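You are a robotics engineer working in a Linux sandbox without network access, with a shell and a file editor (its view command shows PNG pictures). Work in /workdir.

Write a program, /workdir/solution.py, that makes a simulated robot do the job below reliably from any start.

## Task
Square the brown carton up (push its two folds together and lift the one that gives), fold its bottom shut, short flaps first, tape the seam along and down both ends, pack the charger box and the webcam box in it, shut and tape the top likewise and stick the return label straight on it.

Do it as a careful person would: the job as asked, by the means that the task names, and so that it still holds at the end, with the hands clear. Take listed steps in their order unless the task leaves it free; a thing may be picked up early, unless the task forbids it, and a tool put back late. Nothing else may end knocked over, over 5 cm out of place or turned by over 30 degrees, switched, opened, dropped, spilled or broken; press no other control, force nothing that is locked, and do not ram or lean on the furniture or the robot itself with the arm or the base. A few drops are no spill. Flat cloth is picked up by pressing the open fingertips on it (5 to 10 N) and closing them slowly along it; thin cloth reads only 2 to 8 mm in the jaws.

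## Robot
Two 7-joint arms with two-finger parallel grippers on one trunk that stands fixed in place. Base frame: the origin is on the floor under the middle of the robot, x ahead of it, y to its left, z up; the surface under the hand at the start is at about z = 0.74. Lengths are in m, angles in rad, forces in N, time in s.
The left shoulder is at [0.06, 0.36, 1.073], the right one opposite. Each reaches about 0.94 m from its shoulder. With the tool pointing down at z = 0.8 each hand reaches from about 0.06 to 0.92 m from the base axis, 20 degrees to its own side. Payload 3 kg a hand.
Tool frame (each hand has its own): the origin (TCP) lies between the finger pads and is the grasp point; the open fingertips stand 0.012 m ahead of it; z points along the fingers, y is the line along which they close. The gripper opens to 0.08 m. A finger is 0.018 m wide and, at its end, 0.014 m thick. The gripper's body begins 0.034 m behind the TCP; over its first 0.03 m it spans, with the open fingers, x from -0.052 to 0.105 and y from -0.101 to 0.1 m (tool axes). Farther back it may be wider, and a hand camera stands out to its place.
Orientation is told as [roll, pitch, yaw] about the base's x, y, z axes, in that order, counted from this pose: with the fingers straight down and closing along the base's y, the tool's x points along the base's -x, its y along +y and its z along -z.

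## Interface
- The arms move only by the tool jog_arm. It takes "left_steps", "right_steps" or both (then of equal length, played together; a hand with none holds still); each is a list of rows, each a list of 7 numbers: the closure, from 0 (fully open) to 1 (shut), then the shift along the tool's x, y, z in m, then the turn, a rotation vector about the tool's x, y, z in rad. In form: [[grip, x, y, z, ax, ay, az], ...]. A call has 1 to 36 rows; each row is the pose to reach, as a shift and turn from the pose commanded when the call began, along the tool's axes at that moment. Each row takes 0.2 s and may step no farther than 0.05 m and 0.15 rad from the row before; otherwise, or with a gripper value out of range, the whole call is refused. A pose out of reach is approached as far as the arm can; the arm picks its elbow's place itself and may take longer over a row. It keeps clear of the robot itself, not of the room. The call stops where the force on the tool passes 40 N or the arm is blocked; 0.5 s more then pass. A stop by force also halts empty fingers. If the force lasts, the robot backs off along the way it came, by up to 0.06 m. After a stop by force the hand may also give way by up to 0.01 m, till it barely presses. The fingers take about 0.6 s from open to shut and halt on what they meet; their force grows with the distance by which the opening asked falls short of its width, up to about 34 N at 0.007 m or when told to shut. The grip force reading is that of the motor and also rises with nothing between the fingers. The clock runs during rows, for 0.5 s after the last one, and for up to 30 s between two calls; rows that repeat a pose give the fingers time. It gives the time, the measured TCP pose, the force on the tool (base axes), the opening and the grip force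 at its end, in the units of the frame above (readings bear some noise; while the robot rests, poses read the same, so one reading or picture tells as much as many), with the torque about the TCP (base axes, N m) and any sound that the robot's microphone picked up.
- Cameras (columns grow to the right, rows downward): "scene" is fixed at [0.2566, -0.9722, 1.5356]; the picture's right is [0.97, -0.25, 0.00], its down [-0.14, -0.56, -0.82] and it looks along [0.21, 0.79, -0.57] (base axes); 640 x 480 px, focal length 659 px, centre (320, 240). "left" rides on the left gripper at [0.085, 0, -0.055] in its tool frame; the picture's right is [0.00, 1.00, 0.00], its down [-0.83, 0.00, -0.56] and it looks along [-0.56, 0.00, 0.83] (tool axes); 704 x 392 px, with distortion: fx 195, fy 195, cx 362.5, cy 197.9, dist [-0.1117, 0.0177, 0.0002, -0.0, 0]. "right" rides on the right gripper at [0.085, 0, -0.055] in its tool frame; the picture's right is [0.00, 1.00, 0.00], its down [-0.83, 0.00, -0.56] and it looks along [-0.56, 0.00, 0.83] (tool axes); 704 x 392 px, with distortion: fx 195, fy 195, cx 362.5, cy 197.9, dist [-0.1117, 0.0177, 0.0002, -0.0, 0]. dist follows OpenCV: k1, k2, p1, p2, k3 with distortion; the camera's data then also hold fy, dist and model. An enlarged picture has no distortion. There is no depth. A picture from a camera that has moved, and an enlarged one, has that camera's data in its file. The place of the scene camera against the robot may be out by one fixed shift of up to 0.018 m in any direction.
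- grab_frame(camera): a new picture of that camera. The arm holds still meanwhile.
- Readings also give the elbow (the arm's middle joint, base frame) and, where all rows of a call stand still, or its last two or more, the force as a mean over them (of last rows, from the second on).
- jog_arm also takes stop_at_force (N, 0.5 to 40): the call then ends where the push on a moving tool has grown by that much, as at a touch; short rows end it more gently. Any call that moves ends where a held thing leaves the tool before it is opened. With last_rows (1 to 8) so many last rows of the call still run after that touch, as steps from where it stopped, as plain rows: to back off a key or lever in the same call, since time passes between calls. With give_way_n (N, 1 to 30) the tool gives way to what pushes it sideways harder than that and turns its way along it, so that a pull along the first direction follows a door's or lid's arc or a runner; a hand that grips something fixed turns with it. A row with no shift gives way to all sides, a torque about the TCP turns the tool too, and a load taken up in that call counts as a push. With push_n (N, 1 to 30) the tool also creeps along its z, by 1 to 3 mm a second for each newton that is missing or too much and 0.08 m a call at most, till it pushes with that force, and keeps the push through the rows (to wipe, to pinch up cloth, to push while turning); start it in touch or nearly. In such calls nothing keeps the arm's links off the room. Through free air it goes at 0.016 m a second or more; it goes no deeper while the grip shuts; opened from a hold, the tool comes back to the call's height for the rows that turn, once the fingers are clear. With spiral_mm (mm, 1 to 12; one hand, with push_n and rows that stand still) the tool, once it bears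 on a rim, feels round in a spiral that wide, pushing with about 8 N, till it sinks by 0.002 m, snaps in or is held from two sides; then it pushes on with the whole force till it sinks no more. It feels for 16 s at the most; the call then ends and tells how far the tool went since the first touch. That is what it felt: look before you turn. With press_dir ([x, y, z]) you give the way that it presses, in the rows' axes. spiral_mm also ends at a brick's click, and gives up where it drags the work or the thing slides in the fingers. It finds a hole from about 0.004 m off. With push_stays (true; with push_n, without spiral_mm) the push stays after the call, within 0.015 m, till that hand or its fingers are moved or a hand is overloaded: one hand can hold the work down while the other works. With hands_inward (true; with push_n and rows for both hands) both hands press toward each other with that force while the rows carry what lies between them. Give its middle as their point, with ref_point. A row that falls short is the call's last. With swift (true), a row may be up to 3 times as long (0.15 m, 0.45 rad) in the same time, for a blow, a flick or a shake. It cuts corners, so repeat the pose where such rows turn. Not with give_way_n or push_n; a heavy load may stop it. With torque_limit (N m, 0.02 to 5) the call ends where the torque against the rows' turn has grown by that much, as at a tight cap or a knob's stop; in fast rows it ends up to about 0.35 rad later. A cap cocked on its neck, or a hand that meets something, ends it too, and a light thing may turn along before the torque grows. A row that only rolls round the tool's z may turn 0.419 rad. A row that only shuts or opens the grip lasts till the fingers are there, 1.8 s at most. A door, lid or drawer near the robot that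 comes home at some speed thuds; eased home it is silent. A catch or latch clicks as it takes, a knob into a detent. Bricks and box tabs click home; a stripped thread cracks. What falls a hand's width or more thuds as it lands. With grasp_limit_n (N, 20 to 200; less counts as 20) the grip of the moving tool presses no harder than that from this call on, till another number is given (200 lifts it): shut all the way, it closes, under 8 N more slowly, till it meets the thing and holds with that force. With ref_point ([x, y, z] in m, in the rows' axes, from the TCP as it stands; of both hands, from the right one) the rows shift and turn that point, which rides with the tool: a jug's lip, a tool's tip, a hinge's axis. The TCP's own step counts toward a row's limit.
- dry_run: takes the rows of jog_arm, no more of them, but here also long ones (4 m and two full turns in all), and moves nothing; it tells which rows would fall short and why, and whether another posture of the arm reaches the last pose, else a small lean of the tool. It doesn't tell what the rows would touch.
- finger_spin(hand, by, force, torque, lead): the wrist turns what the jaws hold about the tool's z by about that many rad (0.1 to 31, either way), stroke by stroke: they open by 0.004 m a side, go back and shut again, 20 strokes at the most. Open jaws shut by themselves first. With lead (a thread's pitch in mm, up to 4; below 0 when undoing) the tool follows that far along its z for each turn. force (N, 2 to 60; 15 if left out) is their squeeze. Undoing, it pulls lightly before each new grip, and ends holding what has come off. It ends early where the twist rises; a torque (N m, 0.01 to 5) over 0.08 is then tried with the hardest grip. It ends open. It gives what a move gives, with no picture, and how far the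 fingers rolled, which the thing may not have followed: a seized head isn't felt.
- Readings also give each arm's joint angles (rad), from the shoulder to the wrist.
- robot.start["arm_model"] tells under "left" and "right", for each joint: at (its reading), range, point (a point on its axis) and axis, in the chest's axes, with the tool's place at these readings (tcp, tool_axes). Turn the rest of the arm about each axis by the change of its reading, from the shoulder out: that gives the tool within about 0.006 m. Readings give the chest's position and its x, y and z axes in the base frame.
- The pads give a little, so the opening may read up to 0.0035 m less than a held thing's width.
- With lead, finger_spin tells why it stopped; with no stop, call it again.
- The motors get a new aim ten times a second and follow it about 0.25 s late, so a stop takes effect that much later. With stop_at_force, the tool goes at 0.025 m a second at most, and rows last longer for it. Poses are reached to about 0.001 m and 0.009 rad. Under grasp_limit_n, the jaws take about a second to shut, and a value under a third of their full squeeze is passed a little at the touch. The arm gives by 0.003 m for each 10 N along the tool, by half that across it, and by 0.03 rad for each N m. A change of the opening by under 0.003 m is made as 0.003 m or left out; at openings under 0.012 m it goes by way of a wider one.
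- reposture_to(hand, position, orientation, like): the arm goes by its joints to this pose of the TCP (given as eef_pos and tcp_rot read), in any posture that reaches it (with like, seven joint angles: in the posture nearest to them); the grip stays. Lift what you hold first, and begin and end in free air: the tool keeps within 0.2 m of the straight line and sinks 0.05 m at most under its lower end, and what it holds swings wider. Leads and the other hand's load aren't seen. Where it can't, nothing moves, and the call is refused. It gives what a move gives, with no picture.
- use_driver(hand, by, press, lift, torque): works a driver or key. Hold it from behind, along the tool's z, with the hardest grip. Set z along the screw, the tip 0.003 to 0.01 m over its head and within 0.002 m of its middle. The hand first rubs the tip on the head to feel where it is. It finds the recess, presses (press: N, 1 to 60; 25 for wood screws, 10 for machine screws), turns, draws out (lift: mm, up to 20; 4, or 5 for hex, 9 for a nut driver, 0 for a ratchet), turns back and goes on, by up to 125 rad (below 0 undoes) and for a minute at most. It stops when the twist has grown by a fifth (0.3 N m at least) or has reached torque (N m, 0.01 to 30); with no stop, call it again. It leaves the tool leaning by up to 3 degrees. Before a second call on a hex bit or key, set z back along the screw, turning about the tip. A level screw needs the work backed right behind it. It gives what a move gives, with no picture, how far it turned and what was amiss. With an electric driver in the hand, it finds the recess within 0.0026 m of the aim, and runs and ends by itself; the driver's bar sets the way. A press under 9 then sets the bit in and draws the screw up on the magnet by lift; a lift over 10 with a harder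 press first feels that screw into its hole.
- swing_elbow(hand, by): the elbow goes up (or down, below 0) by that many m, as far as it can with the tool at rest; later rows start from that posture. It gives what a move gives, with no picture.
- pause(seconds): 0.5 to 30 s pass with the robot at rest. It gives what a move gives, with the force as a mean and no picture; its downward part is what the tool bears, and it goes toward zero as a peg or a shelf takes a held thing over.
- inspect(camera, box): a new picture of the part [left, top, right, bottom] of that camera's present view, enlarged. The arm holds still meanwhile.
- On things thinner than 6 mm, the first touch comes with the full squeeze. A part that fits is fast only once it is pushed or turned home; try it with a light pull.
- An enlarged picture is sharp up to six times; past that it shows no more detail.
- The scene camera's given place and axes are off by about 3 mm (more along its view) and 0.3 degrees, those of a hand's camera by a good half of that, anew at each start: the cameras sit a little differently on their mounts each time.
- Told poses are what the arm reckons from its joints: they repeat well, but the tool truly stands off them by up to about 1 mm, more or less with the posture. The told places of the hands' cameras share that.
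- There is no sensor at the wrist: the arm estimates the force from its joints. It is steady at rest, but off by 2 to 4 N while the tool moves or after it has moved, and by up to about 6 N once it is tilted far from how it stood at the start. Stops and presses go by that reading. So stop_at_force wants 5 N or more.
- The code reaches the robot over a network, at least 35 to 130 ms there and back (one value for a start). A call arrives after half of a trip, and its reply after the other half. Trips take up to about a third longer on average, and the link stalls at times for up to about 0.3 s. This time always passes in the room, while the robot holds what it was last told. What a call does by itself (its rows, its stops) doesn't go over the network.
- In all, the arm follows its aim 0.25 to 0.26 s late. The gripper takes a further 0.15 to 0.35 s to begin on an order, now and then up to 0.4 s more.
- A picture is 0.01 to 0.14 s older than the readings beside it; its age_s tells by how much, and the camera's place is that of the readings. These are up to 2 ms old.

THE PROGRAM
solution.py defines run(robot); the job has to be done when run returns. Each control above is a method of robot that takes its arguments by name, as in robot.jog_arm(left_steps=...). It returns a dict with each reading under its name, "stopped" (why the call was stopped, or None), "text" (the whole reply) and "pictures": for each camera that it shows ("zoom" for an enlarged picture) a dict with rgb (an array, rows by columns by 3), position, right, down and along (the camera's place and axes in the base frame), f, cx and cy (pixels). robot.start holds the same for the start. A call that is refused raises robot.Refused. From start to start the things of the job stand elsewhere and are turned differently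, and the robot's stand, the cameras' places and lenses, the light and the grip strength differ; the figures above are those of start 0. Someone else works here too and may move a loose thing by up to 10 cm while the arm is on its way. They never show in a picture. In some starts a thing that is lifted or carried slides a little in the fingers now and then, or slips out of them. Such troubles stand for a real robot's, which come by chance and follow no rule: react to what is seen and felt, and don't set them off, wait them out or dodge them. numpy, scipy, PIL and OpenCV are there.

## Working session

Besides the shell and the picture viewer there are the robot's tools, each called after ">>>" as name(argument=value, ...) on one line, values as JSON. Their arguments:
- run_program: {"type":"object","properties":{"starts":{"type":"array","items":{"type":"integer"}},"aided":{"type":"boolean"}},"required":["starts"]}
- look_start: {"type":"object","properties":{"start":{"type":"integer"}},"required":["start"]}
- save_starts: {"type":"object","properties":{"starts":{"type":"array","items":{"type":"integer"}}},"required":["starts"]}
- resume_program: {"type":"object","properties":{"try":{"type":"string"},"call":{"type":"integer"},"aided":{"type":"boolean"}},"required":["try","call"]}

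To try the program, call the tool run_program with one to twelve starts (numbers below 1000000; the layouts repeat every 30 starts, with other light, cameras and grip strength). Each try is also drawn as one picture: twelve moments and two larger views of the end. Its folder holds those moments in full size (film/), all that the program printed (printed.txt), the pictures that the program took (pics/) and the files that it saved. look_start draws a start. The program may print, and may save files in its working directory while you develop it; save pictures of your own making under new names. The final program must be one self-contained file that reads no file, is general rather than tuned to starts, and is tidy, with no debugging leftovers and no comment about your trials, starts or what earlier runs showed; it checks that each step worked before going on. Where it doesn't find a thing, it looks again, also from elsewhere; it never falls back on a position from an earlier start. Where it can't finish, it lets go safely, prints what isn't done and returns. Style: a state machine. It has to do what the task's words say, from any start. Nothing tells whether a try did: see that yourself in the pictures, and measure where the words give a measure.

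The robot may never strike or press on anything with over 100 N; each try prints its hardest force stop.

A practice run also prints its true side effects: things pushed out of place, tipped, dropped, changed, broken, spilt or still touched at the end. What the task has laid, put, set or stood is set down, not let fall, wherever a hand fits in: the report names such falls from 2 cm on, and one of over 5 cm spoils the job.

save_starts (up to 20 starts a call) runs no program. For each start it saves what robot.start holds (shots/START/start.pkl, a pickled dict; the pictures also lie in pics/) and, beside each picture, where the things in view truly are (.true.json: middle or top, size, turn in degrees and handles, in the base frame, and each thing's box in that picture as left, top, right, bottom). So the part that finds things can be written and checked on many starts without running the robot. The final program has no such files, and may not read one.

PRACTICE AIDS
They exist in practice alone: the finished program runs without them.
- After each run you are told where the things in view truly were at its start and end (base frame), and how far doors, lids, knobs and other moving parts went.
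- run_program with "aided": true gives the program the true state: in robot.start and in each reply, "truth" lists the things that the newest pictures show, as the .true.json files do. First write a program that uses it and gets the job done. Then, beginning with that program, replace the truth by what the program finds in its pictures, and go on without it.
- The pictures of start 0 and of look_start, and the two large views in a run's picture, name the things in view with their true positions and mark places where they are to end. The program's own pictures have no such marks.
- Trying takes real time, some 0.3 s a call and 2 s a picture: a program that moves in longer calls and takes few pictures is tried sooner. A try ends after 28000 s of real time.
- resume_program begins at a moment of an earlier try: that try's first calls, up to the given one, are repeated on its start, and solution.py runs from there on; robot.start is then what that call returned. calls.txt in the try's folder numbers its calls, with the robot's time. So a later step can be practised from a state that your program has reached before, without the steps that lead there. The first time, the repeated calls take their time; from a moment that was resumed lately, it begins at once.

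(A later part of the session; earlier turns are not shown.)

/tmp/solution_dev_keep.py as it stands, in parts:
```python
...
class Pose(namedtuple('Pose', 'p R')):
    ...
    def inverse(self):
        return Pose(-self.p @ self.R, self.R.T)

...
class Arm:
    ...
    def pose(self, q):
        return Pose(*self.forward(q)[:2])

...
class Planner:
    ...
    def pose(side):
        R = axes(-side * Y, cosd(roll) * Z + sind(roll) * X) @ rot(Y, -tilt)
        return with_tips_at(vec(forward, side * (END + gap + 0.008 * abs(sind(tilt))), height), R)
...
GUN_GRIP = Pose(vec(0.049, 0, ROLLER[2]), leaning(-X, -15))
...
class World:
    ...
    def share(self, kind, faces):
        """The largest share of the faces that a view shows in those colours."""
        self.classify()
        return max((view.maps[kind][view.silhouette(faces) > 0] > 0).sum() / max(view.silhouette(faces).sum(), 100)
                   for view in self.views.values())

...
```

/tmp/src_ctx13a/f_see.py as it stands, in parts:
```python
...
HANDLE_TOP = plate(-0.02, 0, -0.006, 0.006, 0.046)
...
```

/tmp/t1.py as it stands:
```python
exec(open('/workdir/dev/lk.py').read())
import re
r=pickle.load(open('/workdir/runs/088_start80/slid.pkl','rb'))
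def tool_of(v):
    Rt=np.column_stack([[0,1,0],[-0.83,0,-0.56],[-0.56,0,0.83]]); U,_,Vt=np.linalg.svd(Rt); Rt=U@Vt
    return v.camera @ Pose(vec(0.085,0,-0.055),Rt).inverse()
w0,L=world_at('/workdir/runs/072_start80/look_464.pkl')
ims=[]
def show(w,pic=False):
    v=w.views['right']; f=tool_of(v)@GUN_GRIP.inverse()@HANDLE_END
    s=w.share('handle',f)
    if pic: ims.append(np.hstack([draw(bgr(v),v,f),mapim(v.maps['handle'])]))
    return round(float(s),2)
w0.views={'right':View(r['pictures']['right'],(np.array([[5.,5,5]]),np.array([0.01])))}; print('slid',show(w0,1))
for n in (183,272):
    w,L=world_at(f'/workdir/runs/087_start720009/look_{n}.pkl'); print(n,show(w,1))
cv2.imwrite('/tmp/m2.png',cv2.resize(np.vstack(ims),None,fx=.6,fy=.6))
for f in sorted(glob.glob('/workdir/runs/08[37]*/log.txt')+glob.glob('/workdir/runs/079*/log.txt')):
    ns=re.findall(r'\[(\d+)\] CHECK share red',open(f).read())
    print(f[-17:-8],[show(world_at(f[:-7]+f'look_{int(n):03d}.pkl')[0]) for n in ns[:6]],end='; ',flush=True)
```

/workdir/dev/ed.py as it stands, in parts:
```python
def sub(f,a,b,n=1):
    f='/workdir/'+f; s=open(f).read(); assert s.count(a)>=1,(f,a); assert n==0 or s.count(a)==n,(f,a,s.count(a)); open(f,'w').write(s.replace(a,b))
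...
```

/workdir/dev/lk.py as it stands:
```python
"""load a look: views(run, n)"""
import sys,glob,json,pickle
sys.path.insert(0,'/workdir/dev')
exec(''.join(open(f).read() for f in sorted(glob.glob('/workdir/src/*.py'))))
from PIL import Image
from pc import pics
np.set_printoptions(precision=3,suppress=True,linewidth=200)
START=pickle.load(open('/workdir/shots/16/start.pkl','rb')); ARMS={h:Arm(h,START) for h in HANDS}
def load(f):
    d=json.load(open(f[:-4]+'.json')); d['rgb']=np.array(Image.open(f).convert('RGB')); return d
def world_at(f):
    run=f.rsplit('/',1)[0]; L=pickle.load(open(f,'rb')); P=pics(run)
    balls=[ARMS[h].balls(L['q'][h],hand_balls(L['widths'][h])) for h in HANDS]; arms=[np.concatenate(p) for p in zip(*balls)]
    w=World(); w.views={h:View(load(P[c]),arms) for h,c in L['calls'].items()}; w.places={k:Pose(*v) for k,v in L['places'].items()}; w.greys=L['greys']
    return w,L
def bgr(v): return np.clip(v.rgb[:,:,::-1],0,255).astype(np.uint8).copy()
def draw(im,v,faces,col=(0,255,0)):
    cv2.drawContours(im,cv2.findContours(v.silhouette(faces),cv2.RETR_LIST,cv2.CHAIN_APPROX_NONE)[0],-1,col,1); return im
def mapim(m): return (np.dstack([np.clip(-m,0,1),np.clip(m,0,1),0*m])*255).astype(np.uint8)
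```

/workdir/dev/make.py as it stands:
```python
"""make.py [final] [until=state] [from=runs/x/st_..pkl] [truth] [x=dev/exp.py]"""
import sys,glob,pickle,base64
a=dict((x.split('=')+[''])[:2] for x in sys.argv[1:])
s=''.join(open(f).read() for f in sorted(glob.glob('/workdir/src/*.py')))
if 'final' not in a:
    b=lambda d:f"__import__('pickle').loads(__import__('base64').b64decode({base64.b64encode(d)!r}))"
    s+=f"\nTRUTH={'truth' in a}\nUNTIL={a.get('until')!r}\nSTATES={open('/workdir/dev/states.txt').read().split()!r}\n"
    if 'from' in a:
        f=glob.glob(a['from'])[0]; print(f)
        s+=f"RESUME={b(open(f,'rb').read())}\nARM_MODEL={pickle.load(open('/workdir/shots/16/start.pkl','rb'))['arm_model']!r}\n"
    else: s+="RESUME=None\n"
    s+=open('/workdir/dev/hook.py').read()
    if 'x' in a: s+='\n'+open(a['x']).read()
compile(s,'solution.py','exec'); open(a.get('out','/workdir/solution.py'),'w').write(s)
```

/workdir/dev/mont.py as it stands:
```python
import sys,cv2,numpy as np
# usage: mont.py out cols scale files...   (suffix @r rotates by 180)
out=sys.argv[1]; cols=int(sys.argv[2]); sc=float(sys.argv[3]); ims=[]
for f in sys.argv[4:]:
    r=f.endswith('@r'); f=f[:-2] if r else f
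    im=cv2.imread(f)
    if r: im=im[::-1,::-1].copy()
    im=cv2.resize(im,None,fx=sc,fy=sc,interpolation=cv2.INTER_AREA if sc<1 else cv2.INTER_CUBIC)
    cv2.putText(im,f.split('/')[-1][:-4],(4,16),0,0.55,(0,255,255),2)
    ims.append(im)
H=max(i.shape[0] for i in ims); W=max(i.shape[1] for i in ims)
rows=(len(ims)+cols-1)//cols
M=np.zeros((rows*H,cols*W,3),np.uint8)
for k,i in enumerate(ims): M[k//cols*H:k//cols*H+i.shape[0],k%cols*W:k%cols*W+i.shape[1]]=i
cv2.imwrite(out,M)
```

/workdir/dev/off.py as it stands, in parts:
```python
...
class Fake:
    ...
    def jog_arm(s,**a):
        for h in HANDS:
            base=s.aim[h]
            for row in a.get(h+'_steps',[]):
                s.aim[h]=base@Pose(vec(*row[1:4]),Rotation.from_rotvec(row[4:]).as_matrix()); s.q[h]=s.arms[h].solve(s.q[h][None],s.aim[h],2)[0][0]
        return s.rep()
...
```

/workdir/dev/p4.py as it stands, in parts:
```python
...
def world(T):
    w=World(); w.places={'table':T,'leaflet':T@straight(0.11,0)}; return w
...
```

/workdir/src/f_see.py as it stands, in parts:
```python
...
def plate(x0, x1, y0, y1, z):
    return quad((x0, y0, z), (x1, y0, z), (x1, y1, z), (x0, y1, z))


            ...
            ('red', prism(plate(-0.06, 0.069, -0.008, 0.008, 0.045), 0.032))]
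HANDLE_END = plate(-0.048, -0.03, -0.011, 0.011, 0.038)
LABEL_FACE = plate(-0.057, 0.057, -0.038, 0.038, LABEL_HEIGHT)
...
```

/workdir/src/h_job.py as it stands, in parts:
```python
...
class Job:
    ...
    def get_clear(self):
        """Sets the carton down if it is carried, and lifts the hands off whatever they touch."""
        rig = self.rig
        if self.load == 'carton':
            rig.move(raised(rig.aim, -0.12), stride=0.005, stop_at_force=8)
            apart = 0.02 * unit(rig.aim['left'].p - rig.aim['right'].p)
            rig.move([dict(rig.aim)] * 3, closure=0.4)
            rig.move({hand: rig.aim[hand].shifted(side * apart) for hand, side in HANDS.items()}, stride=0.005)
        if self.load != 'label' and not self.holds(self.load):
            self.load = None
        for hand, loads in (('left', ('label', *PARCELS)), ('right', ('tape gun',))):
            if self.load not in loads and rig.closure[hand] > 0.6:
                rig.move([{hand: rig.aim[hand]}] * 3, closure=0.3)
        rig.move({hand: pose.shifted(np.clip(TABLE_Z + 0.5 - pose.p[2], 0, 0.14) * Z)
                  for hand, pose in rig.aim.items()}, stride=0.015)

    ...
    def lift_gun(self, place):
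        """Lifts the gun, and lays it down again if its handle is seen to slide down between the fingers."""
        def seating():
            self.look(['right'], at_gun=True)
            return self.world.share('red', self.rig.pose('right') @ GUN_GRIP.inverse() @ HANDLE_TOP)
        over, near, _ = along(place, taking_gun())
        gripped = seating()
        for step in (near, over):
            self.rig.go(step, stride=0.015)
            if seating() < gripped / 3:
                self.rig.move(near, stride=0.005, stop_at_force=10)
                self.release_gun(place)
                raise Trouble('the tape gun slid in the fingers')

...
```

View /tmp/m2.png

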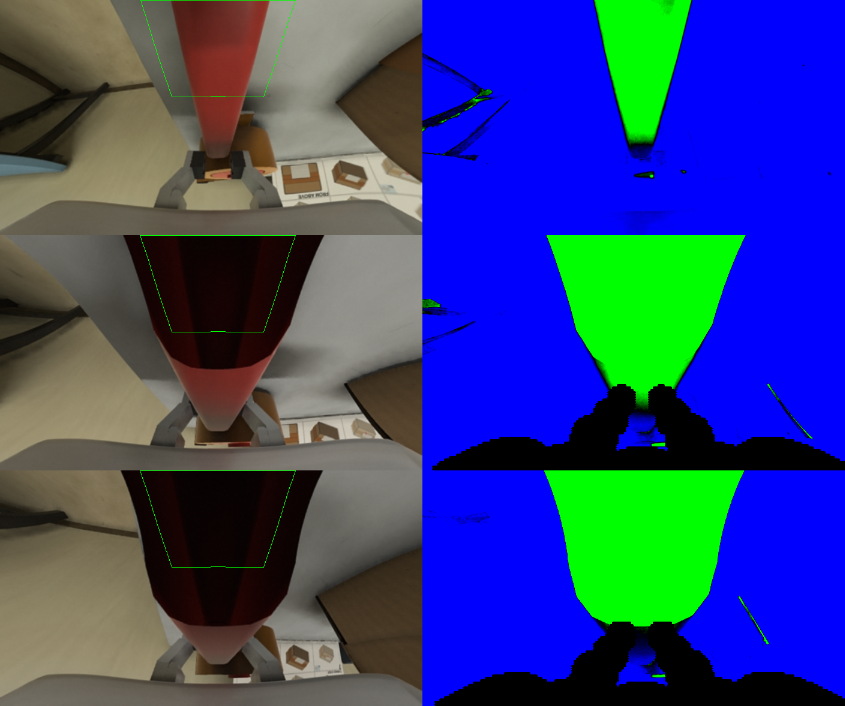

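```bash
cd /workdir; python - <<'E'
import sys; sys.path.insert(0,'dev')
from ed import *
sub('src/f_see.py',"plate(-0.048, -0.03, -0.011, 0.011, 0.038)","plate(-0.048, -0.03, -0.011, 0.011, 0.045)")
sub('src/h_job.py',"""lays it down again if its handle is seen to slide down between the fingers.""","""lays it down again if its handle slides down in the fingers and so looks narrower.""")
sub('src/h_job.py',"""self.world.share('red', self.rig.pose('right') @ GUN_GRIP.inverse() @ HANDLE_TOP)""","""self.world.share('handle', self.rig.pose('right') @ GUN_GRIP.inverse() @ HANDLE_END)""")
sub('src/h_job.py',"seating() < gripped / 3","seating() < 0.7 * gripped")
E
sed -i "s#glob.glob('/workdir/runs/08\[37\]\*/log.txt')+glob.glob('/workdir/runs/079\*/log.txt')#glob.glob('/workdir/runs/08[3]*/log.txt')+glob.glob('/workdir/runs/079*0[47]/log.txt')#" /tmp/t1.py; python /tmp/t1.py; grep -n "\[34[0-9]\]\|\[35[0-9]\]\|\[33[5-9]\]" runs/087_start720025/log.txt | cut -c1-200; cat runs/087_start720025/printed.txt | cut -c1-200
```

```text
slid 0.42
183 0.93
272 0.95
art420004 [0.69, 0.69, 0.69, 0.68, 0.68, 0.68]; art600000 [0.79, 0.8, 0.8, 0.81, 0.82, 0.82]; art600006 [0.81, 0.8, 0.81, 0.79, 0.78, 0.78]; art600007 [0.81, 0.81, 0.81, 0.79, 0.79, 0.79]; art600008 [0.84, 0.83, 0.83, 0.84, 0.83, 0.84]; art600010 [0.73, 0.87, 0.88, 0.72, 0.75, 0.76]; art600011 [0.73, 0.73, 0.75, 0.69, 0.83, 0.84]; art600013 []; art600014 [0.87, 0.87, 0.88, 0.86, 0.86, 0.86]; art600015 [0.79, 0.79, 0.8, 0.77, 0.77, 0.78]; art600018 [0.76, 0.75, 0.89, 0.77, 0.76, 0.77]; art600023 [0.68, 0.68, 0.68, 0.67, 0.66, 0.67]; art600026 [0.87, 0.88, 0.95, 0.87, 0.95, 0.95]; 459:  [336] spy carton m=1.07 [ 0.342 -0.172] -10.1 ex=[-51. -52.   4.   3.] moved [-2.  1.] -0.1
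460:[336] == free_box t=609.1
464:  [337] rep left FL[-0.8, 0.4, 0.5] FR[1.7, 0.1, -2.6] w 0.0 0.0  
465:  [338] rep left FL[0.1, 1.0, 1.1] FR[2.3, -0.7, -0.8] w 0.0 0.0  
466:  [339] rep left FL[-1.1, 0.7, 1.1] FR[2.1, -0.1, -1.4] w 0.0 0.0  
467:  [340] rep left FL[-0.6, 0.5, 1.3] FR[1.6, -0.9, -2.1] w 0.0 0.0  
468:  [341] rep right FL[-0.9, 1.5, 0.6] FR[1.8, 0.3, -0.4] w 0.0 0.0  
469:  [342] rep right FL[-0.4, 1.1, 0.9] FR[1.7, -0.6, 0.1] w 0.0 0.0  
470:  [343] rep right FL[-0.4, 0.5, 1.4] FR[1.1, 1.3, -1.0] w 0.0 0.0  
471:  [344] rep right FL[-1.2, 0.3, 0.9] FR[0.9, 1.5, -1.7] w 0.0 0.0  
472:  [345] jog L FL[-1.3, 0.3, 0.7] FR[0.8, 1.4, -1.7] w 0.0 0.0  
473:  [346] jog L FL[-0.8, 1.0, 1.4] FR[0.7, 1.3, -1.6] w 0.0241 0.0  
474:  [347] spy charger box m=0.98 [0.307 0.071] 120.4 ex=[] moved [ 3. -3.] 0.6
475:  [348] jog L FL[-1.3, 0.2, 0.6] FR[-0.1, 1.9, -1.2] w 0.0241 0.0  
476:  [349] jog L FL[-1.0, 0.6, 0.2] FR[0.3, 1.3, -1.3] w 0.0241 0.0  stopped in row 6 (left hand): the force on the tool passed its limit at 40 N (the readings are from after the stop); the commanded
477:[349] TROUBLE <run_path>.Trouble: a move was stopped: stopped in row 6 (left hand): the force on the tool passed its limit at 40 N (the readings are from after the stop); the commanded pose is now
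478:  [350] jog L FL[-0.6, 0.6, 2.3] FR[0.7, 1.5, -1.3] w 0.0562 0.0  stopped in row 1 (left hand): the force on the tool passed its limit at 40 N (the readings are from after the stop); the commanded
479:  [351] jog R FL[-1.9, 1.7, 4.5] FR[1.1, -0.5, -0.8] w 0.0421 0.0162  stopped in row 1 (left hand): the force on the tool passed its limit at 40 N (the readings are from after the stop); the comma
480:  [352] jog LR FL[-1.3, 0.8, 0.9] FR[1.6, 1.3, -2.1] w 0.0562 0.0562  
481:[352] == free_box t=632.1
485:  [353] rep left FL[0.3, 1.7, 1.6] FR[0.7, 1.9, -2.1] w 0.0562 0.0562  
486:  [354] rep left FL[-1.6, 2.5, 1.2] FR[1.2, 0.9, -2.0] w 0.0562 0.0562  
487:  [355] rep left FL[-2.1, 4.0, 1.4] FR[1.6, 1.3, -2.1] w 0.0562 0.0562  
488:  [356] rep left FL[-1.5, 1.7, 1.6] FR[2.0, 0.6, -2.0] w 0.0562 0.0562  
489:  [357] rep left FL[-0.4, 0.6, 0.5] FR[1.6, 0.2, -1.8] w 0.0562 0.0562  
490:  [358] rep right FL[-0.3, 1.0, -0.1] FR[0.6, -0.5, -1.6] w 0.0562 0.0562  
491:  [359] rep right FL[-0.4, 0.9, -0.1] FR[2.5, -1.4, -0.2] w 0.0562 0.0562  
349 STOP stopped in row 6 (left hand): the force on the tool passed its limit a
free_box: a move was stopped: stopped in row 6 (left hand): the force on the tool passed its limit at 40 N (the readings are from after the stop); the commanded pose is now the measured one
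@ 349 350 STOP stopped in row 1 (left hand): the force on the tool passed its limit a
351 STOP stopped in row 1 (left hand): the force on the tool passed its limit a
take_box: a move was stopped: stopped in row 5 (left hand): the force on the tool changed by as much as was asked; the commanded pose now lies on the row's line, as far along as the tool got
@ 404 check_box: the webcam box is not in the carton
@ 412 Done.
end 692 check_label 1053s
```

```bash
cd /workdir; grep -n "class Parcel" -A48 src/d_moves.py; ls runs/087_start720025 | grep "spy_3[3-7]"; sed -n 461,463p runs/087_start720025/log.txt;  sed -n 492,520p runs/087_start720025/log.txt | cut -c1-170
```

```text
276:class Parcel(namedtuple('Parcel', 'kind shaded size leans offset rest')):
277-    """A box to pack: its colour on the table and in the carton's shade, its size, how the hand leans as it takes and
278-    leaves it, how far off its middle it is taken, and how high the TCP is once the box rests in the carton."""
279-
280-    def packing(self, place, turn, carton, facing):
281-        """From over the box to its place in the carton, in the base frame."""
282-        toward = rot(Z, turn) @ X
283-        take = place @ Pose(-self.offset * toward + (self.size[2] - 0.001) * Z, leaning(toward, self.leans[0]))
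284-        leave = carton @ Pose(vec(-0.011 * facing, 0, self.rest), leaning(facing * X, self.leans[1]))
285-        over = [Pose(vec(*pose.p[:2], TABLE_Z + 0.26), pose.R) for pose in (take, leave)]
286-        return [{'left': pose} for pose in (take.shifted(0.17 * Z), take, *over, leave)]
287-
288-    def drawing(self, start, end, turn):
289-        """Fingertips on top of the box draw it over the table, in the base frame."""
290-        way = (start, 0.16), (start, 0.015), (start, -0.002), (end, -0.002), (end, 0.1)
291-        return [{'left': place @ with_tips_at((self.size[2] + up) * Z, leaning(rot(Z, turn) @ X, 0))}
292-                for place, up in way]
293-
294-
295-PARCELS = {'charger box': Parcel('white', 'grey', (0.125, 0.054, 0.036), (25.5, 10), 0.018, 0.0585),
296-           'webcam box': Parcel('teal', 'teal', (0.095, 0.05, 0.04), (10, 10), 0.011, 0.08)}
spy_330_car.jpg
spy_336_car.jpg
spy_347_cha.jpg
spy_362_cha.jpg
spy_374_cha.jpg
  place[taking_place] 0.41 (array([0.327, 0.079]), 120) 0.4s
  plan 0 0.76 left joint limit
  route 1.00 ['left', 'right']
  [360] jog L FL[-0.2, 1.0, 0.0] FR[2.6, -1.2, -0.4] w 0.0562 0.0562  
  [361] jog L FL[-0.2, 0.8, 0.0] FR[2.5, -1.4, -0.3] w 0.0241 0.0562  
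  [362] spy charger box m=0.95 [0.308 0.068] 120.5 ex=[] moved [-2.  0.] 0.1
  [363] jog L FL[-0.9, 0.9, 1.7] FR[2.6, -2.0, -0.5] w 0.0241 0.0562  
  [364] jog L FL[-2.3, -1.9, 5.2] FR[2.7, -1.3, -2.0] w 0.0238 0.0562  
  [365] jog L FL[-1.3, 0.6, 0.9] FR[2.1, 0.7, -1.6] w 0.0241 0.0562  
[365] == take_box t=650.6
  plan (180, -1) 0.40 left joint limit
  route 1.00 ['left']
  [366] rep left FL[-1.0, 0.7, 1.4] FR[1.6, 0.1, -0.7] w 0.0241 0.0562  
  [367] rep left FL[-1.4, 1.8, 1.7] FR[2.4, -0.2, -0.9] w 0.0241 0.0562  
  [368] rep left FL[-2.2, 1.5, 2.6] FR[1.1, 0.8, -2.2] w 0.0241 0.0562  
  [369] rep left FL[-2.4, 2.7, 1.5] FR[1.6, -1.9, -1.2] w 0.0241 0.0562  
  [370] rep left FL[-1.6, 0.8, 1.3] FR[1.7, -0.9, -2.4] w 0.0241 0.0562  
  [371] rep left FL[-0.7, -0.3, 0.1] FR[1.5, -0.1, -1.4] w 0.0241 0.0562  
  [372] jog L FL[-0.8, 0.1, 0.0] FR[1.7, -0.5, -1.4] w 0.0241 0.0562  
  [373] jog L FL[-0.8, 0.0, -0.1] FR[1.8, -0.4, -1.3] w 0.0738 0.0562  
  [374] spy charger box m=1.06 [0.332 0.081] 118.7 ex=[] moved [-4. -2.] -1.7
  [375] jog L FL[-1.5, 1.0, 1.3] FR[1.2, 0.9, -2.6] w 0.0738 0.0562  
  [376] jog L FL[-1.1, 0.6, 1.2] FR[1.7, 0.7, -2.3] w 0.0738 0.0562  
  [377] jog L FL[-0.7, 0.5, 0.7] FR[1.4, 0.7, -2.3] w 0.054 0.0562  
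  [378] jog L FL[-1.3, 0.8, -3.2] FR[1.0, 1.0, -1.9] w 0.054 0.0562  
  [379] jog L FL[-1.1, 1.0, -2.8] FR[0.2, -0.8, -1.7] w 0.054 0.0562  
[379] == stow_box t=671.3
  [380] jog L FL[-1.7, 0.8, -1.0] FR[1.3, -0.5, -2.7] w 0.054 0.0562  
  [381] jog L FL[-1.7, 3.0, -1.5] FR[0.2, 0.1, -2.5] w 0.054 0.0562  
  [382] spy carton m=0.99 [ 0.348 -0.172] -12.7 ex=[-65. -40.   5.   0.] moved [6. 1.] -2.6
  [382] CHECK has_moved carton False
  [383] jog L FL[-1.0, 1.2, -1.3] FR[-0.1, -0.2, -2.3] w 0.054 0.0562  
```

View /workdir/runs/087_start720025/spy_347_cha.jpg

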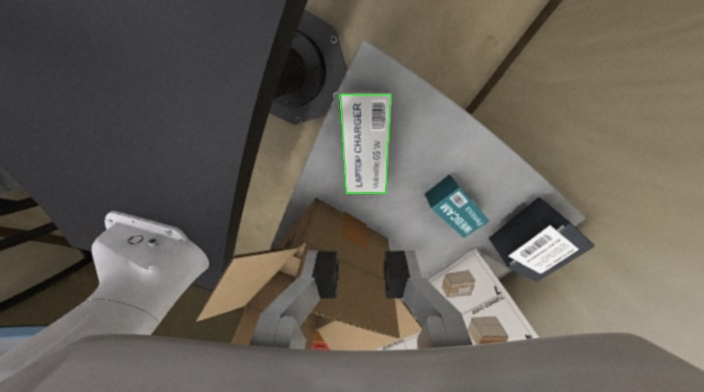

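```bash
cd /workdir; sed -n 345,354p runs/087_start720025/calls.txt | cut -c1-400; python - <<'E'
exec(open('/workdir/dev/lk.py').read())
for n in (347,362):
    L=pickle.load(open(f'runs/087_start720025/look_{n}.pkl','rb')); print(n,L['q']['left'],L['q']['right'])
E
cat src/b_arm.py | sed -n 1,132p
```

```text
345 623.0 s jog_arm
346 624.5 s jog_arm
347 624.7 s grab_frame
348 626.4 s jog_arm
349 628.1 s jog_arm
350 629.0 s jog_arm
351 629.6 s jog_arm
352 632.1 s jog_arm
353 634.4 s reposture_to
354 635.9 s reposture_to
347 [ 0.815 -0.298  0.063  2.752  0.03   0.686 -0.202] [-0.094 -0.654 -0.173  2.421 -0.103  1.368 -0.213]
362 [-0.911  1.344  1.806  2.639 -1.26   1.48   1.484] [-0.098 -0.653 -0.171  2.421 -0.101  1.367 -0.215]

# ---------------------------------------------------------------- arms

# Balls (x, y, z, radius) that cover the hand and the last links, in the tool frame
HAND_BALLS = np.array(
    [(0, y, z, 0.03) for y in (-0.075, -0.038, 0, 0.038, 0.075) for z in (-0.064, -0.082)]
    + [(-0.036, 0, -0.07, 0.02), (-0.055, 0, -0.125, 0.028), (*HAND_CAMERA, 0.022), (0.05, 0, -0.085, 0.014),
       (0, -0.075, -0.128, 0.03)]
    + [(0, 0, z, 0.05) for z in (-0.13, -0.17, -0.21)] + [(0, 0, -0.26, 0.058)])
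UPPER_ARM, LINKS, WRIST_ON, HAND = slice(0, 6), slice(7, 16), slice(13, None), slice(16, None)


def hand_balls(width):
    fingers = [(0, side * (width / 2 + out), z, radius) for side in (-1, 1)
               for out, z, radius in ((0.006, 0.002, 0.0105), (0.012, -0.013, 0.012), (0.02, -0.028, 0.014))]
    return np.vstack([HAND_BALLS, fingers])


def twists(tool, points, directions):
    """How each joint moves and turns the tool; a turn counts as the way that it makes at 0.3 m."""
    return np.concatenate([np.cross(directions, tool[..., None, :] - points), 0.3 * directions], -1)


class Arm:
    """Kinematics of one arm. Joint angles come in arrays of any number of postures."""

    def __init__(self, hand, start):
        model, chest = start['arm_model'][hand], vec(*start['chest position'])
        left, _, right = np.linalg.svd(np.transpose(model['tool_axes']))
        self.hand = hand
        self.at = vec(*model['at'])
        self.low, self.high = np.transpose(model['range'])
        self.points = chest + model['point']
        self.axes = np.array([unit(vec(*axis)) for axis in model['axis']])
        self.tool = Pose(chest + model['tcp'], left @ right)
        self.skew = np.array([np.cross(axis, -np.eye(3)) for axis in self.axes])
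        self.plate_side = -HANDS[hand] * np.sign(self.axes[5] @ Y)

    def forward(self, q):
        """Tool position and axes, and a point and the axis of each joint."""
        shape = q.shape[:-1]
        R, shift = np.broadcast_to(np.eye(3), shape + (3, 3)), np.zeros(shape + (3,))
        points, directions = np.empty(shape + (7, 3)), np.empty(shape + (7, 3))
        for i, skew in enumerate(self.skew):
            points[..., i, :], directions[..., i, :] = R @ self.points[i] + shift, R @ self.axes[i]
            angle = (q[..., i] - self.at[i])[..., None, None]
            R = R @ (np.eye(3) + np.sin(angle) * skew + (1 - np.cos(angle)) * (skew @ skew))
            shift = points[..., i, :] - R @ self.points[i]
        return R @ self.tool.p + shift, R @ self.tool.R, points, directions

    def pose(self, q):
        return Pose(*self.forward(q)[:2])

    def solve(self, q, pose, rounds):
        """Moves postures to a pose by the least joint motion, as the arm itself does. Also gives what is left."""
        for _ in range(rounds):
            p, R, points, directions = self.forward(q)
            turn = pose.R @ R.swapaxes(1, 2)
            turn = np.stack([turn[:, i, j] - turn[:, j, i] for i, j in ((2, 1), (0, 2), (1, 0))], 1) / 2
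            error = np.hstack([pose.p - p, 0.3 * turn])
            jacobian = twists(p, points, directions)
            weights = np.linalg.solve(jacobian.swapaxes(1, 2) @ jacobian + 1e-5 * np.eye(6), error[..., None])
            change = (jacobian @ weights)[..., 0]
            change /= np.maximum(1, np.abs(change).max(1, keepdims=True) / 0.5)
            q = np.clip(q + change, self.low, self.high)
        return q, np.linalg.norm(error, axis=1) + np.linalg.norm(R - pose.R, axis=(1, 2)) / 50

    def postures(self, pose, count=80):
        """A spread of postures that reach a pose, the elbow above the table and on the arm's own side."""
        seeds = np.random.default_rng(0).uniform([-1.5, -1, -1.3, 1, -2, 0.3, self.low[6]],
                                                 [1.5, 1, 1.3, 2.7, 2, 2.5, self.high[6]], (count, 7))
        q, miss = self.solve(seeds, pose, 25)
        elbow = self.forward(q)[2][:, 3]
        q = q[(miss < 1e-3) & (self.slack(q) > 0.03) & (elbow[:, 2] > 0.95) & (elbow[:, 1] * HANDS[self.hand] > 0)]
        distinct = []
        for posture in q:
            if all(np.abs(posture - other).max() > 0.15 for other in distinct):
                distinct.append(posture)
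        return np.array(distinct).reshape(-1, 7)

    def follow(self, q, poses):
        """Joint paths (posture, pose, joint) through the poses, for those of the postures that get through."""
        paths = q[:, None][:, :0]
        for pose in poses:
            if len(q):
                new, miss = self.solve(q, pose, 3)
                through = (miss < 2e-3) & (np.abs(new - q).max(1) < 0.6)
                q = new[through]
                paths = np.concatenate([paths[through], q[:, None]], 1)
        return paths

    def slack(self, q):
        """Distance (rad) from the nearest joint limit."""
        return np.minimum(q - self.low, self.high - q).min(-1)

    def off_axis(self, q):
        """How far from the base axis the line from elbow to wrist passes."""
        points = self.forward(q)[2][:, :2]
        return np.linalg.norm(np.linspace(points[3], points[4], 40), axis=1).min()

    def agility(self, q):
        """How far a radian of joint motion takes the tool in the direction that is hardest for the arm."""
        p, _, points, directions = self.forward(q)
        jacobian = twists(p, points, directions)
        return np.sqrt(np.abs(np.linalg.eigvalsh(jacobian.swapaxes(-1, -2) @ jacobian)[..., 0]))

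    def balls(self, q, tool_balls):
        """Centres and radii of balls that cover the arm; those of the hand come last."""
        p, R, points, directions = self.forward(q)
        shoulder, elbow, wrist = (points[..., i, :] for i in (0, 3, 4))
        upper, hinge, fore, plate = (directions[..., i, :] for i in (2, 3, 4, 5))
        upper = upper * np.sign((upper * (elbow - shoulder)).sum(-1, keepdims=True))
        fore = fore * np.sign((fore * (wrist - elbow)).sum(-1, keepdims=True))
        plate = plate * self.plate_side
        links = ([(shoulder - d * Z, 0.075) for d in (0.1, 0.2)]
                 + [(shoulder + d * directions[..., 1, :], 0.068) for d in (-0.06, 0.06)]
                 + [(shoulder + d * upper, 0.063) for d in (0.1, 0.17, 0.25)]
                 + [(elbow + d * hinge, 0.064) for d in (-0.055, 0.055)]
                 + [(wrist - d * fore, 0.06) for d in (0.36, 0.29, 0.22)]
                 + [(wrist - 0.15 * fore + 0.04 * plate, 0.05), (wrist - 0.08 * fore + 0.075 * plate, 0.045),
                    (wrist + 0.075 * plate, 0.058), (wrist - 0.005 * plate, 0.06)])
        hand = p[..., None, :] + tool_balls[:, :3] @ R.swapaxes(-1, -2)
        centres = np.concatenate([np.stack([centre for centre, _ in links], -2), hand], -2)
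        return centres, np.concatenate([[radius for _, radius in links], tool_balls[:, 3]])


def ball_gap(one, other):
    """Least distance between two sets of balls, for each moment."""
    (a, radii_a), (b, radii_b) = one, other
    squares = (a * a).sum(-1)[..., :, None] + (b * b).sum(-1)[..., None, :] - 2 * a @ b.swapaxes(-1, -2)
    return (np.sqrt(np.maximum(squares, 0)) - radii_a[:, None] - radii_b).min((-1, -2))
```

```bash
cd /workdir; cat > /tmp/x1.py <<'E'
import pickle, numpy as np
from scipy.spatial.transform import Rotation
def run(robot):
    r=robot.start
    def show(tag,r):
        print(tag, r.get('clock'), r['left_eef_pos'], r['left_tcp_rot'], 'F',r['left_wrist_force'], 'T',r['left_wrist_torque'], r['left_width'], r['left_grip_force'], np.round(r['left_joint angles'],2).tolist(), (r.get('stopped') or '')[:60], r.get('heard'), [k for k in r if 'leant' in k])
    show('0',r)
    for i in range(4):
        r=robot.jog_arm(left_steps=[[0.7,0,0,0.017/4,0,0,0]]); show(f'down{i}',r)
    robot.grab_frame(camera='scene'); robot.grab_frame(camera='left'); robot.grab_frame(camera='right')
    R=Rotation.from_euler('xyz',r['left_tcp_rot']).as_matrix()@np.diag([-1,1,-1])
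    d=R.T@np.array([0.02,0.008,0])/5
    for i in range(5):
        r=robot.jog_arm(left_steps=[[0.7,*d.tolist(),0,0,0]]); show(f'drag{i}',r)
    robot.grab_frame(camera='scene')
E
cp /tmp/x1.py solution.py
```

```text
(no output)
```

>>> resume_program(try="runs/087_start720025", call=348)

```text
start 720025: the program ran to its end; ended at 634 s after 13 calls; force stops 1, the hardest at 40 N; side effects: none; picture: runs/089_start720025/film.png
truly, at the start (base frame, m): brown carton middle [0.37, -0.183, 0.742], turned -82.0 degrees; charger box middle [0.311, 0.069, 0.758], turned 120.0 degrees; brown carton inside top [0.325, -0.189, 0.818], turned -82.0 degrees; webcam box middle [0.489, 0.053, 0.76], turned 167.0 degrees; return label middle [0.649, 0.082, 0.815], turned -91.0 degrees; label feeder middle [0.675, 0.081, 0.777], turned -91.0 degrees; brown carton back top flap middle [0.478, -0.319, 0.751], turned to 0.0 degrees (shut 90.0, open 0.0); brown carton back wall middle [0.39, -0.331, 0.751], turned to 178.0 degrees (shut 90.0, open 0.0); brown carton right top flap middle [0.479, -0.354, 0.744], turned to -0.0 degrees (shut 90.0, open 0.0); brown carton right wall middle [0.395, -0.366, 0.744], turned to 2.0 degrees (shut 90.0, open 0.0); carton leaflet middle [0.675, -0.225, 0.882], turned -95.0 degrees; brown carton front top flap middle [0.458, -0.171, 0.742], turned to 0.0 degrees (shut 90.0, open 0.0); brown carton left top flap middle [0.449, -0.136, 0.748], turned to 0.0 degrees (shut 90.0, open 0.0); brown carton back bottom flap middle [0.302, -0.343, 0.751], turned to 0.0 degrees (shut 90.0, open 0.0); brown carton left wall middle [0.365, -0.148, 0.748], turned to 2.0 degrees (shut 90.0, open 0.0); brown carton right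 bottom flap middle [0.311, -0.377, 0.744], turned to -0.0 degrees (shut 90.0, open 0.0)
truly, at the end (base frame, m): brown carton middle [0.421, -0.182, 0.792], turned -101.0 degrees; charger box middle [0.314, 0.07, 0.758], turned 120.0 degrees; brown carton inside top [0.345, -0.168, 0.748], turned -101.0 degrees; webcam box middle [0.489, 0.053, 0.76], turned 167.0 degrees; return label middle [0.649, 0.082, 0.815], turned -91.0 degrees; brown carton left wall middle [0.365, -0.061, 0.792], turned to 87.5 degrees (shut 90.0, open 0.0); brown carton left top flap middle [0.365, -0.061, 0.877], turned to -0.0 degrees (shut 90.0, open 0.0); brown carton left bottom flap middle [0.36, -0.099, 0.746], turned to 89.9 degrees (shut 90.0, open 0.0); brown carton back wall middle [0.269, -0.16, 0.792], turned to 92.5 degrees (shut 90.0, open 0.0); brown carton back bottom flap middle [0.306, -0.167, 0.742], turned to 90.1 degrees (shut 90.0, open 0.0); brown carton back top flap middle [0.239, -0.155, 0.867], turned to -50.8 degrees (shut 90.0, open 0.0); brown carton front bottom flap middle [0.383, -0.175, 0.742], turned to 90.2 degrees (shut 90.0, open 0.0); brown carton front top flap middle [0.45, -0.188, 0.867], turned to -50.6 degrees (shut 90.0, open 0.0); label feeder middle [0.675, 0.081, 0.777], turned -91.0 degrees; brown carton right top flap middle [0.324, -0.281, 0.877], turned to 0.1 degrees (shut 90.0, open 0.0); brown carton right wall middle [0.324, -0.281, 0.792], turned to 87.5 degrees (shut 90.0, open 0.0)
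truly, parts that move: brown carton back top flap turns from 90 (shut) to 0 (open) degrees: 0 at the start, -88 to 1.6 on the way, -50.8 at the end; brown carton back wall turns from 90 (shut) to 0 (open) degrees: 178 at the start, 47.2 to 178 on the way, 92.5 at the end; brown carton right top flap turns from 90 (shut) to 0 (open) degrees: -0 at the start, -0 to 0.1 on the way, 0.1 at the end; brown carton right wall turns from 90 (shut) to 0 (open) degrees: 2 at the start, 2 to 132.8 on the way, 87.5 at the end; brown carton front top flap turns from 90 (shut) to 0 (open) degrees: 0 at the start, -87.7 to 1.4 on the way, -50.6 at the end; brown carton left top flap turns from 90 (shut) to 0 (open) degrees: 0 at the start, -0.2 to 0 on the way, -0 at the end; brown carton back bottom flap turns from 90 (shut) to 0 (open) degrees: 0 at the start, -1.9 to 90.5 on the way, 90.1 at the end; brown carton left wall turns from 90 (shut) to 0 (open) degrees: 2 at the start, 2 to 132.8 on the way, 87.5 at the end
0 626.4 [0.3066, 0.0702, 0.803] [0.0, 0.005, -1.038] F [-1.3, 0.2, 0.6] T [-0.05, -0.23, 0.03] 0.0241 0.1 [0.79, 0.17, 0.06, 2.77, -0.05, 0.21, -0.13]  None []
down0 627.2 [0.3066, 0.0706, 0.7988] [0.0, 0.004, -1.038] F [-1.1, 0.6, 1.2] T [-0.18, -0.17, -0.04] 0.0241 0.1 [0.79, 0.19, 0.06, 2.76, -0.06, 0.19, -0.13]  None []
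down1 627.9 [0.3066, 0.0705, 0.7944] [0.0, 0.004, -1.038] F [-1.7, 0.5, 0.6] T [-0.07, -0.4, -0.01] 0.0241 0.1 [0.8, 0.21, 0.05, 2.76, -0.06, 0.18, -0.13]  None []
down2 628.7 [0.3068, 0.0707, 0.7902] [0.0, 0.004, -1.038] F [-1.4, -0.3, 3.1] T [-0.08, -0.24, 0.0] 0.0241 0.1 [0.8, 0.22, 0.05, 2.76, -0.07, 0.17, -0.12]  None []
down3 629.5 [0.3068, 0.0705, 0.7882] [0.0, 0.002, -1.039] F [-2.2, 2.6, 7.2] T [-0.25, -0.2, 0.12] 0.0241 0.0 [0.8, 0.23, 0.05, 2.76, -0.07, 0.16, -0.12]  None []
drag0 630.4 [0.311, 0.0713, 0.7881] [0.0, -0.002, -1.04] F [-2.6, -0.5, 5.5] T [0.05, -0.13, 0.0] 0.0245 0.6 [0.79, 0.23, 0.05, 2.75, -0.07, 0.16, -0.13]  None []
drag1 631.4 [0.3135, 0.0721, 0.7881] [0.0, 0.002, -1.039] F [-0.5, 0.6, 1.5] T [-0.16, -0.1, 0.03] 0.0238 0.0 [0.78, 0.23, 0.05, 2.75, -0.07, 0.16, -0.14] stopped in row 1 (left hand): the force on the tool passed i None []
drag2 632.1 [0.3173, 0.0735, 0.7882] [0.0, 0.002, -1.039] F [-1.4, 0.1, 1.2] T [-0.06, -0.27, 0.08] 0.0241 0.1 [0.77, 0.24, 0.05, 2.74, -0.07, 0.16, -0.15]  None []
drag3 632.9 [0.321, 0.0755, 0.7882] [0.0, 0.001, -1.04] F [-0.6, -0.8, -0.3] T [0.02, -0.21, 0.22] 0.0241 0.0 [0.76, 0.24, 0.05, 2.74, -0.07, 0.17, -0.16]  None []
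drag4 633.6 [0.3251, 0.0771, 0.7882] [0.0, 0.002, -1.038] F [-1.8, 0.3, 0.3] T [-0.15, -0.15, 0.08] 0.0241 0.1 [0.75, 0.24, 0.05, 2.74, -0.07, 0.17, -0.17]  None []
```

```bash
cd /workdir; cp /tmp/solution_dev_keep.py solution.py; d=$(ls -d runs/*720025 | tail -1); echo $d; cat $d/printed.txt; ls $d/pics | tail -8
```

```text
runs/089_start720025
0 626.4 [0.3066, 0.0702, 0.803] [0.0, 0.005, -1.038] F [-1.3, 0.2, 0.6] T [-0.05, -0.23, 0.03] 0.0241 0.1 [0.79, 0.17, 0.06, 2.77, -0.05, 0.21, -0.13]  None []
down0 627.2 [0.3066, 0.0706, 0.7988] [0.0, 0.004, -1.038] F [-1.1, 0.6, 1.2] T [-0.18, -0.17, -0.04] 0.0241 0.1 [0.79, 0.19, 0.06, 2.76, -0.06, 0.19, -0.13]  None []
down1 627.9 [0.3066, 0.0705, 0.7944] [0.0, 0.004, -1.038] F [-1.7, 0.5, 0.6] T [-0.07, -0.4, -0.01] 0.0241 0.1 [0.8, 0.21, 0.05, 2.76, -0.06, 0.18, -0.13]  None []
down2 628.7 [0.3068, 0.0707, 0.7902] [0.0, 0.004, -1.038] F [-1.4, -0.3, 3.1] T [-0.08, -0.24, 0.0] 0.0241 0.1 [0.8, 0.22, 0.05, 2.76, -0.07, 0.17, -0.12]  None []
down3 629.5 [0.3068, 0.0705, 0.7882] [0.0, 0.002, -1.039] F [-2.2, 2.6, 7.2] T [-0.25, -0.2, 0.12] 0.0241 0.0 [0.8, 0.23, 0.05, 2.76, -0.07, 0.16, -0.12]  None []
drag0 630.4 [0.311, 0.0713, 0.7881] [0.0, -0.002, -1.04] F [-2.6, -0.5, 5.5] T [0.05, -0.13, 0.0] 0.0245 0.6 [0.79, 0.23, 0.05, 2.75, -0.07, 0.16, -0.13]  None []
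drag1 631.4 [0.3135, 0.0721, 0.7881] [0.0, 0.002, -1.039] F [-0.5, 0.6, 1.5] T [-0.16, -0.1, 0.03] 0.0238 0.0 [0.78, 0.23, 0.05, 2.75, -0.07, 0.16, -0.14] stopped in row 1 (left hand): the force on the tool passed i None []
drag2 632.1 [0.3173, 0.0735, 0.7882] [0.0, 0.002, -1.039] F [-1.4, 0.1, 1.2] T [-0.06, -0.27, 0.08] 0.0241 0.1 [0.77, 0.24, 0.05, 2.74, -0.07, 0.16, -0.15]  None []
drag3 632.9 [0.321, 0.0755, 0.7882] [0.0, 0.001, -1.04] F [-0.6, -0.8, -0.3] T [0.02, -0.21, 0.22] 0.0241 0.0 [0.76, 0.24, 0.05, 2.74, -0.07, 0.17, -0.16]  None []
drag4 633.6 [0.3251, 0.0771, 0.7882] [0.0, 0.002, -1.038] F [-1.8, 0.3, 0.3] T [-0.15, -0.15, 0.08] 0.0241 0.1 [0.75, 0.24, 0.05, 2.74, -0.07, 0.17, -0.17]  None []
396_scene.json
396_scene.png
397_left.json
397_left.png
398_right.json
398_right.png
404_scene.json
404_scene.png
```

```bash
cd /workdir; python - <<'E'
import sys; sys.path.insert(0,'dev')
from ed import *
sub('src/h_job.py',"rig.closure[hand] > 0.6:","rig.closure[hand] > 0.75:")
E
grep -n "\[39[3-9]\]\|\[40[0-9]\]\|\[41[0-9]\]\|\[42[0-9]\]" runs/087_start720025/log.txt | grep -v " rep " | cut -c1-170; grep -n "closure=\|grip(" src/*.py | grep -v "def " | cut -c1-150 | wc -l
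```

```text
533:  [393] jog LR FL[-0.7, 0.7, 1.0] FR[0.7, -1.0, -1.0] w 0.072 0.0562  
534:  [395] spy carton m=1.00 [ 0.34  -0.172] -10.8 ex=[-41. -50.   4.   2.] moved [-2. -1.] -0.7
535:  [395] spy tape gun m=0.92 [ 0.373 -0.588] 2.7 ex=[] moved [-0.  0.] 0.5
536:  [395] spy label m=1.02 [0.644 0.079] -2.1 ex=[] moved [ 1. -0.] -0.8
537:  [395] spy charger box m=0.77 [ 0.342 -0.174] 169.7 ex=[] moved [-228.  114.] 51.0
538:  [395] spy webcam box m=0.83 [0.487 0.051] 168.0 ex=[] moved [-2. -1.] -2.3
539:  [395] CHECK share grey 0.2406707216833799
540:[395] == free_box t=695.6
542:[395] == take_box t=695.6
549:  [400] jog L FL[-1.3, 0.3, 0.5] FR[0.5, -0.2, -1.5] w 0.072 0.0562  
550:  [401] jog L FL[-1.3, 0.3, 0.6] FR[0.4, -0.3, -1.6] w 0.072 0.0562  
551:  [402] spy webcam box m=1.05 [0.486 0.053] 167.7 ex=[] moved [ 2. -2.] -0.3
552:  [403] jog L FL[-1.7, 1.2, 1.3] FR[0.9, 0.2, -2.3] w 0.072 0.0562  
553:  [404] jog L FL[-0.1, 2.6, 2.2] FR[1.4, -0.1, -1.3] w 0.072 0.0562  stopped in row 5 (left hand): the force on the tool changed by as much as was asked; the commande
554:[404] TROUBLE <run_path>.Trouble: a move was stopped: stopped in row 5 (left hand): the force on the tool changed by as much as was asked; the commanded pose now lies
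555:  [405] jog LR FL[-0.7, 0.8, 1.2] FR[0.7, -1.4, -1.9] w 0.072 0.0562  
556:[405] == check_box t=711.3
563:  [410] jog LR FL[-0.8, 0.6, -0.5] FR[0.6, -1.2, -2.7] w 0.072 0.0562  
564:  [412] spy carton m=1.00 [ 0.34  -0.172] -10.9 ex=[-42. -50.   4.   3.] moved [0. 1.] -0.1
565:  [412] spy tape gun m=0.93 [ 0.373 -0.588] 2.5 ex=[] moved [-0. -0.] -0.2
566:  [412] spy label m=1.00 [0.643 0.079] -3.2 ex=[] moved [-1.  0.] -1.2
567:  [412] spy webcam box m=0.87 [0.547 0.068] 167.9 ex=[] moved [-57. -28.] 0.2
568:  [412] CHECK share teal 0.0
569:[412] TROUBLE <run_path>.Trouble: the webcam box is not in the carton
570:  [413] jog LR FL[-0.6, 1.0, 0.3] FR[0.8, -0.4, -3.0] w 0.072 0.0562  
571:[413] == free_box t=719.9
573:[413] == take_box t=719.9
582:  [420] jog L FL[-0.7, -0.1, 0.5] FR[1.2, -0.2, -1.8] w 0.072 0.0562  
583:  [421] jog L FL[-0.7, -0.1, 0.5] FR[1.4, -0.1, -1.8] w 0.072 0.0562  
584:  [422] spy webcam box m=0.98 [0.55  0.072] 167.1 ex=[] moved [-2. -5.] -0.8
585:  [423] jog L FL[-0.9, 0.0, 1.3] FR[0.7, 0.5, -3.2] w 0.072 0.0562  
586:  [424] jog L FL[-1.7, 0.8, 0.7] FR[1.2, -0.2, -2.1] w 0.072 0.0562  
587:  [425] jog L FL[-1.1, 0.7, 0.9] FR[1.3, -0.2, -2.1] w 0.0497 0.0562  
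588:  [426] jog L FL[-0.1, 0.3, -0.7] FR[1.3, 0.2, -2.1] w 0.0497 0.0562  
589:  [427] jog L FL[-0.9, 1.4, -0.8] FR[1.8, -0.5, -1.5] w 0.0497 0.0562  
590:[427] == stow_box t=739.6
591:  [428] jog L FL[-0.1, 1.2, -0.6] FR[1.6, 0.1, -1.9] w 0.0497 0.0562  
592:  [429] spy carton m=0.91 [ 0.342 -0.172] -10.6 ex=[-50. -47.  12.   0.] moved [2. 1.] 0.3
593:  [429] CHECK has_moved carton False
16
```

```bash
cd /workdir; ls runs/087_start720020/film | tr '\n' ' '; ls runs/087_start720020/pics/*.png | tail -8 | tr '\n' ' '; P=runs/087_start720020; python dev/mont.py /tmp/m3.png 2 1.0 $(ls $P/pics/*_left.png | tail -2) $(ls $P/pics/*_right.png | tail -2)
```

```text
00_0s.png 01_38s.png 02_86s.png 03_130s.png 04_186s.png 05_283s.png 06_352s.png 07_500s.png 08_684s.png 09_888s.png 10_988s.png 11_1140s.png runs/087_start720020/pics/620_left.png runs/087_start720020/pics/621_right.png runs/087_start720020/pics/632_left.png runs/087_start720020/pics/637_left.png runs/087_start720020/pics/651_left.png runs/087_start720020/pics/652_right.png runs/087_start720020/pics/685_left.png runs/087_start720020/pics/686_right.png 
```

View /workdir/runs/087_start720020/film.png

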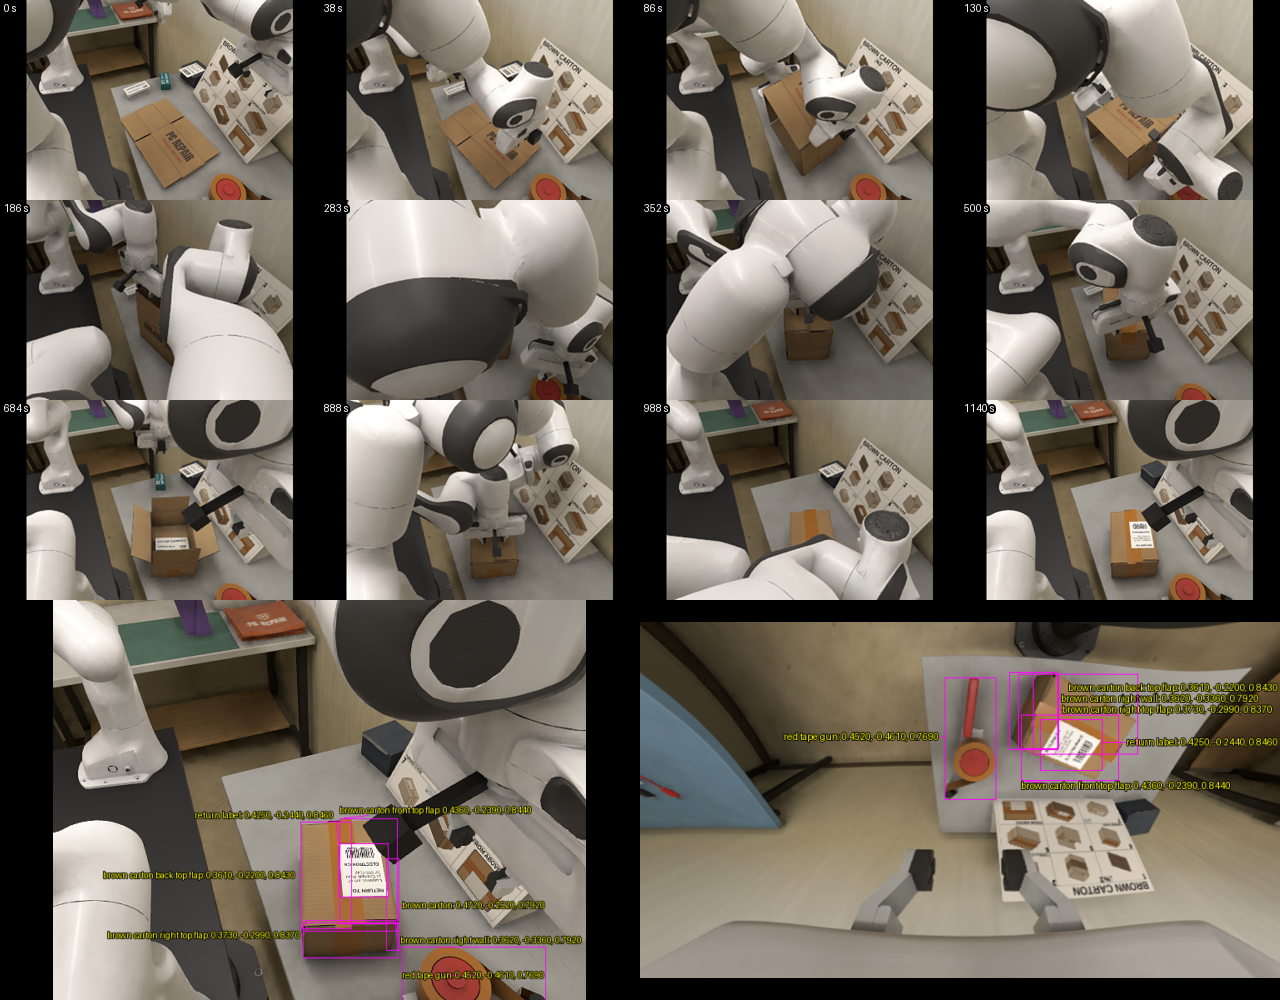

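```bash
cd /workdir
python dev/make.py; python -c "import ast;ast.parse(open('solution.py').read())"; wc -l solution.py
```

```text
2407 solution.py
```

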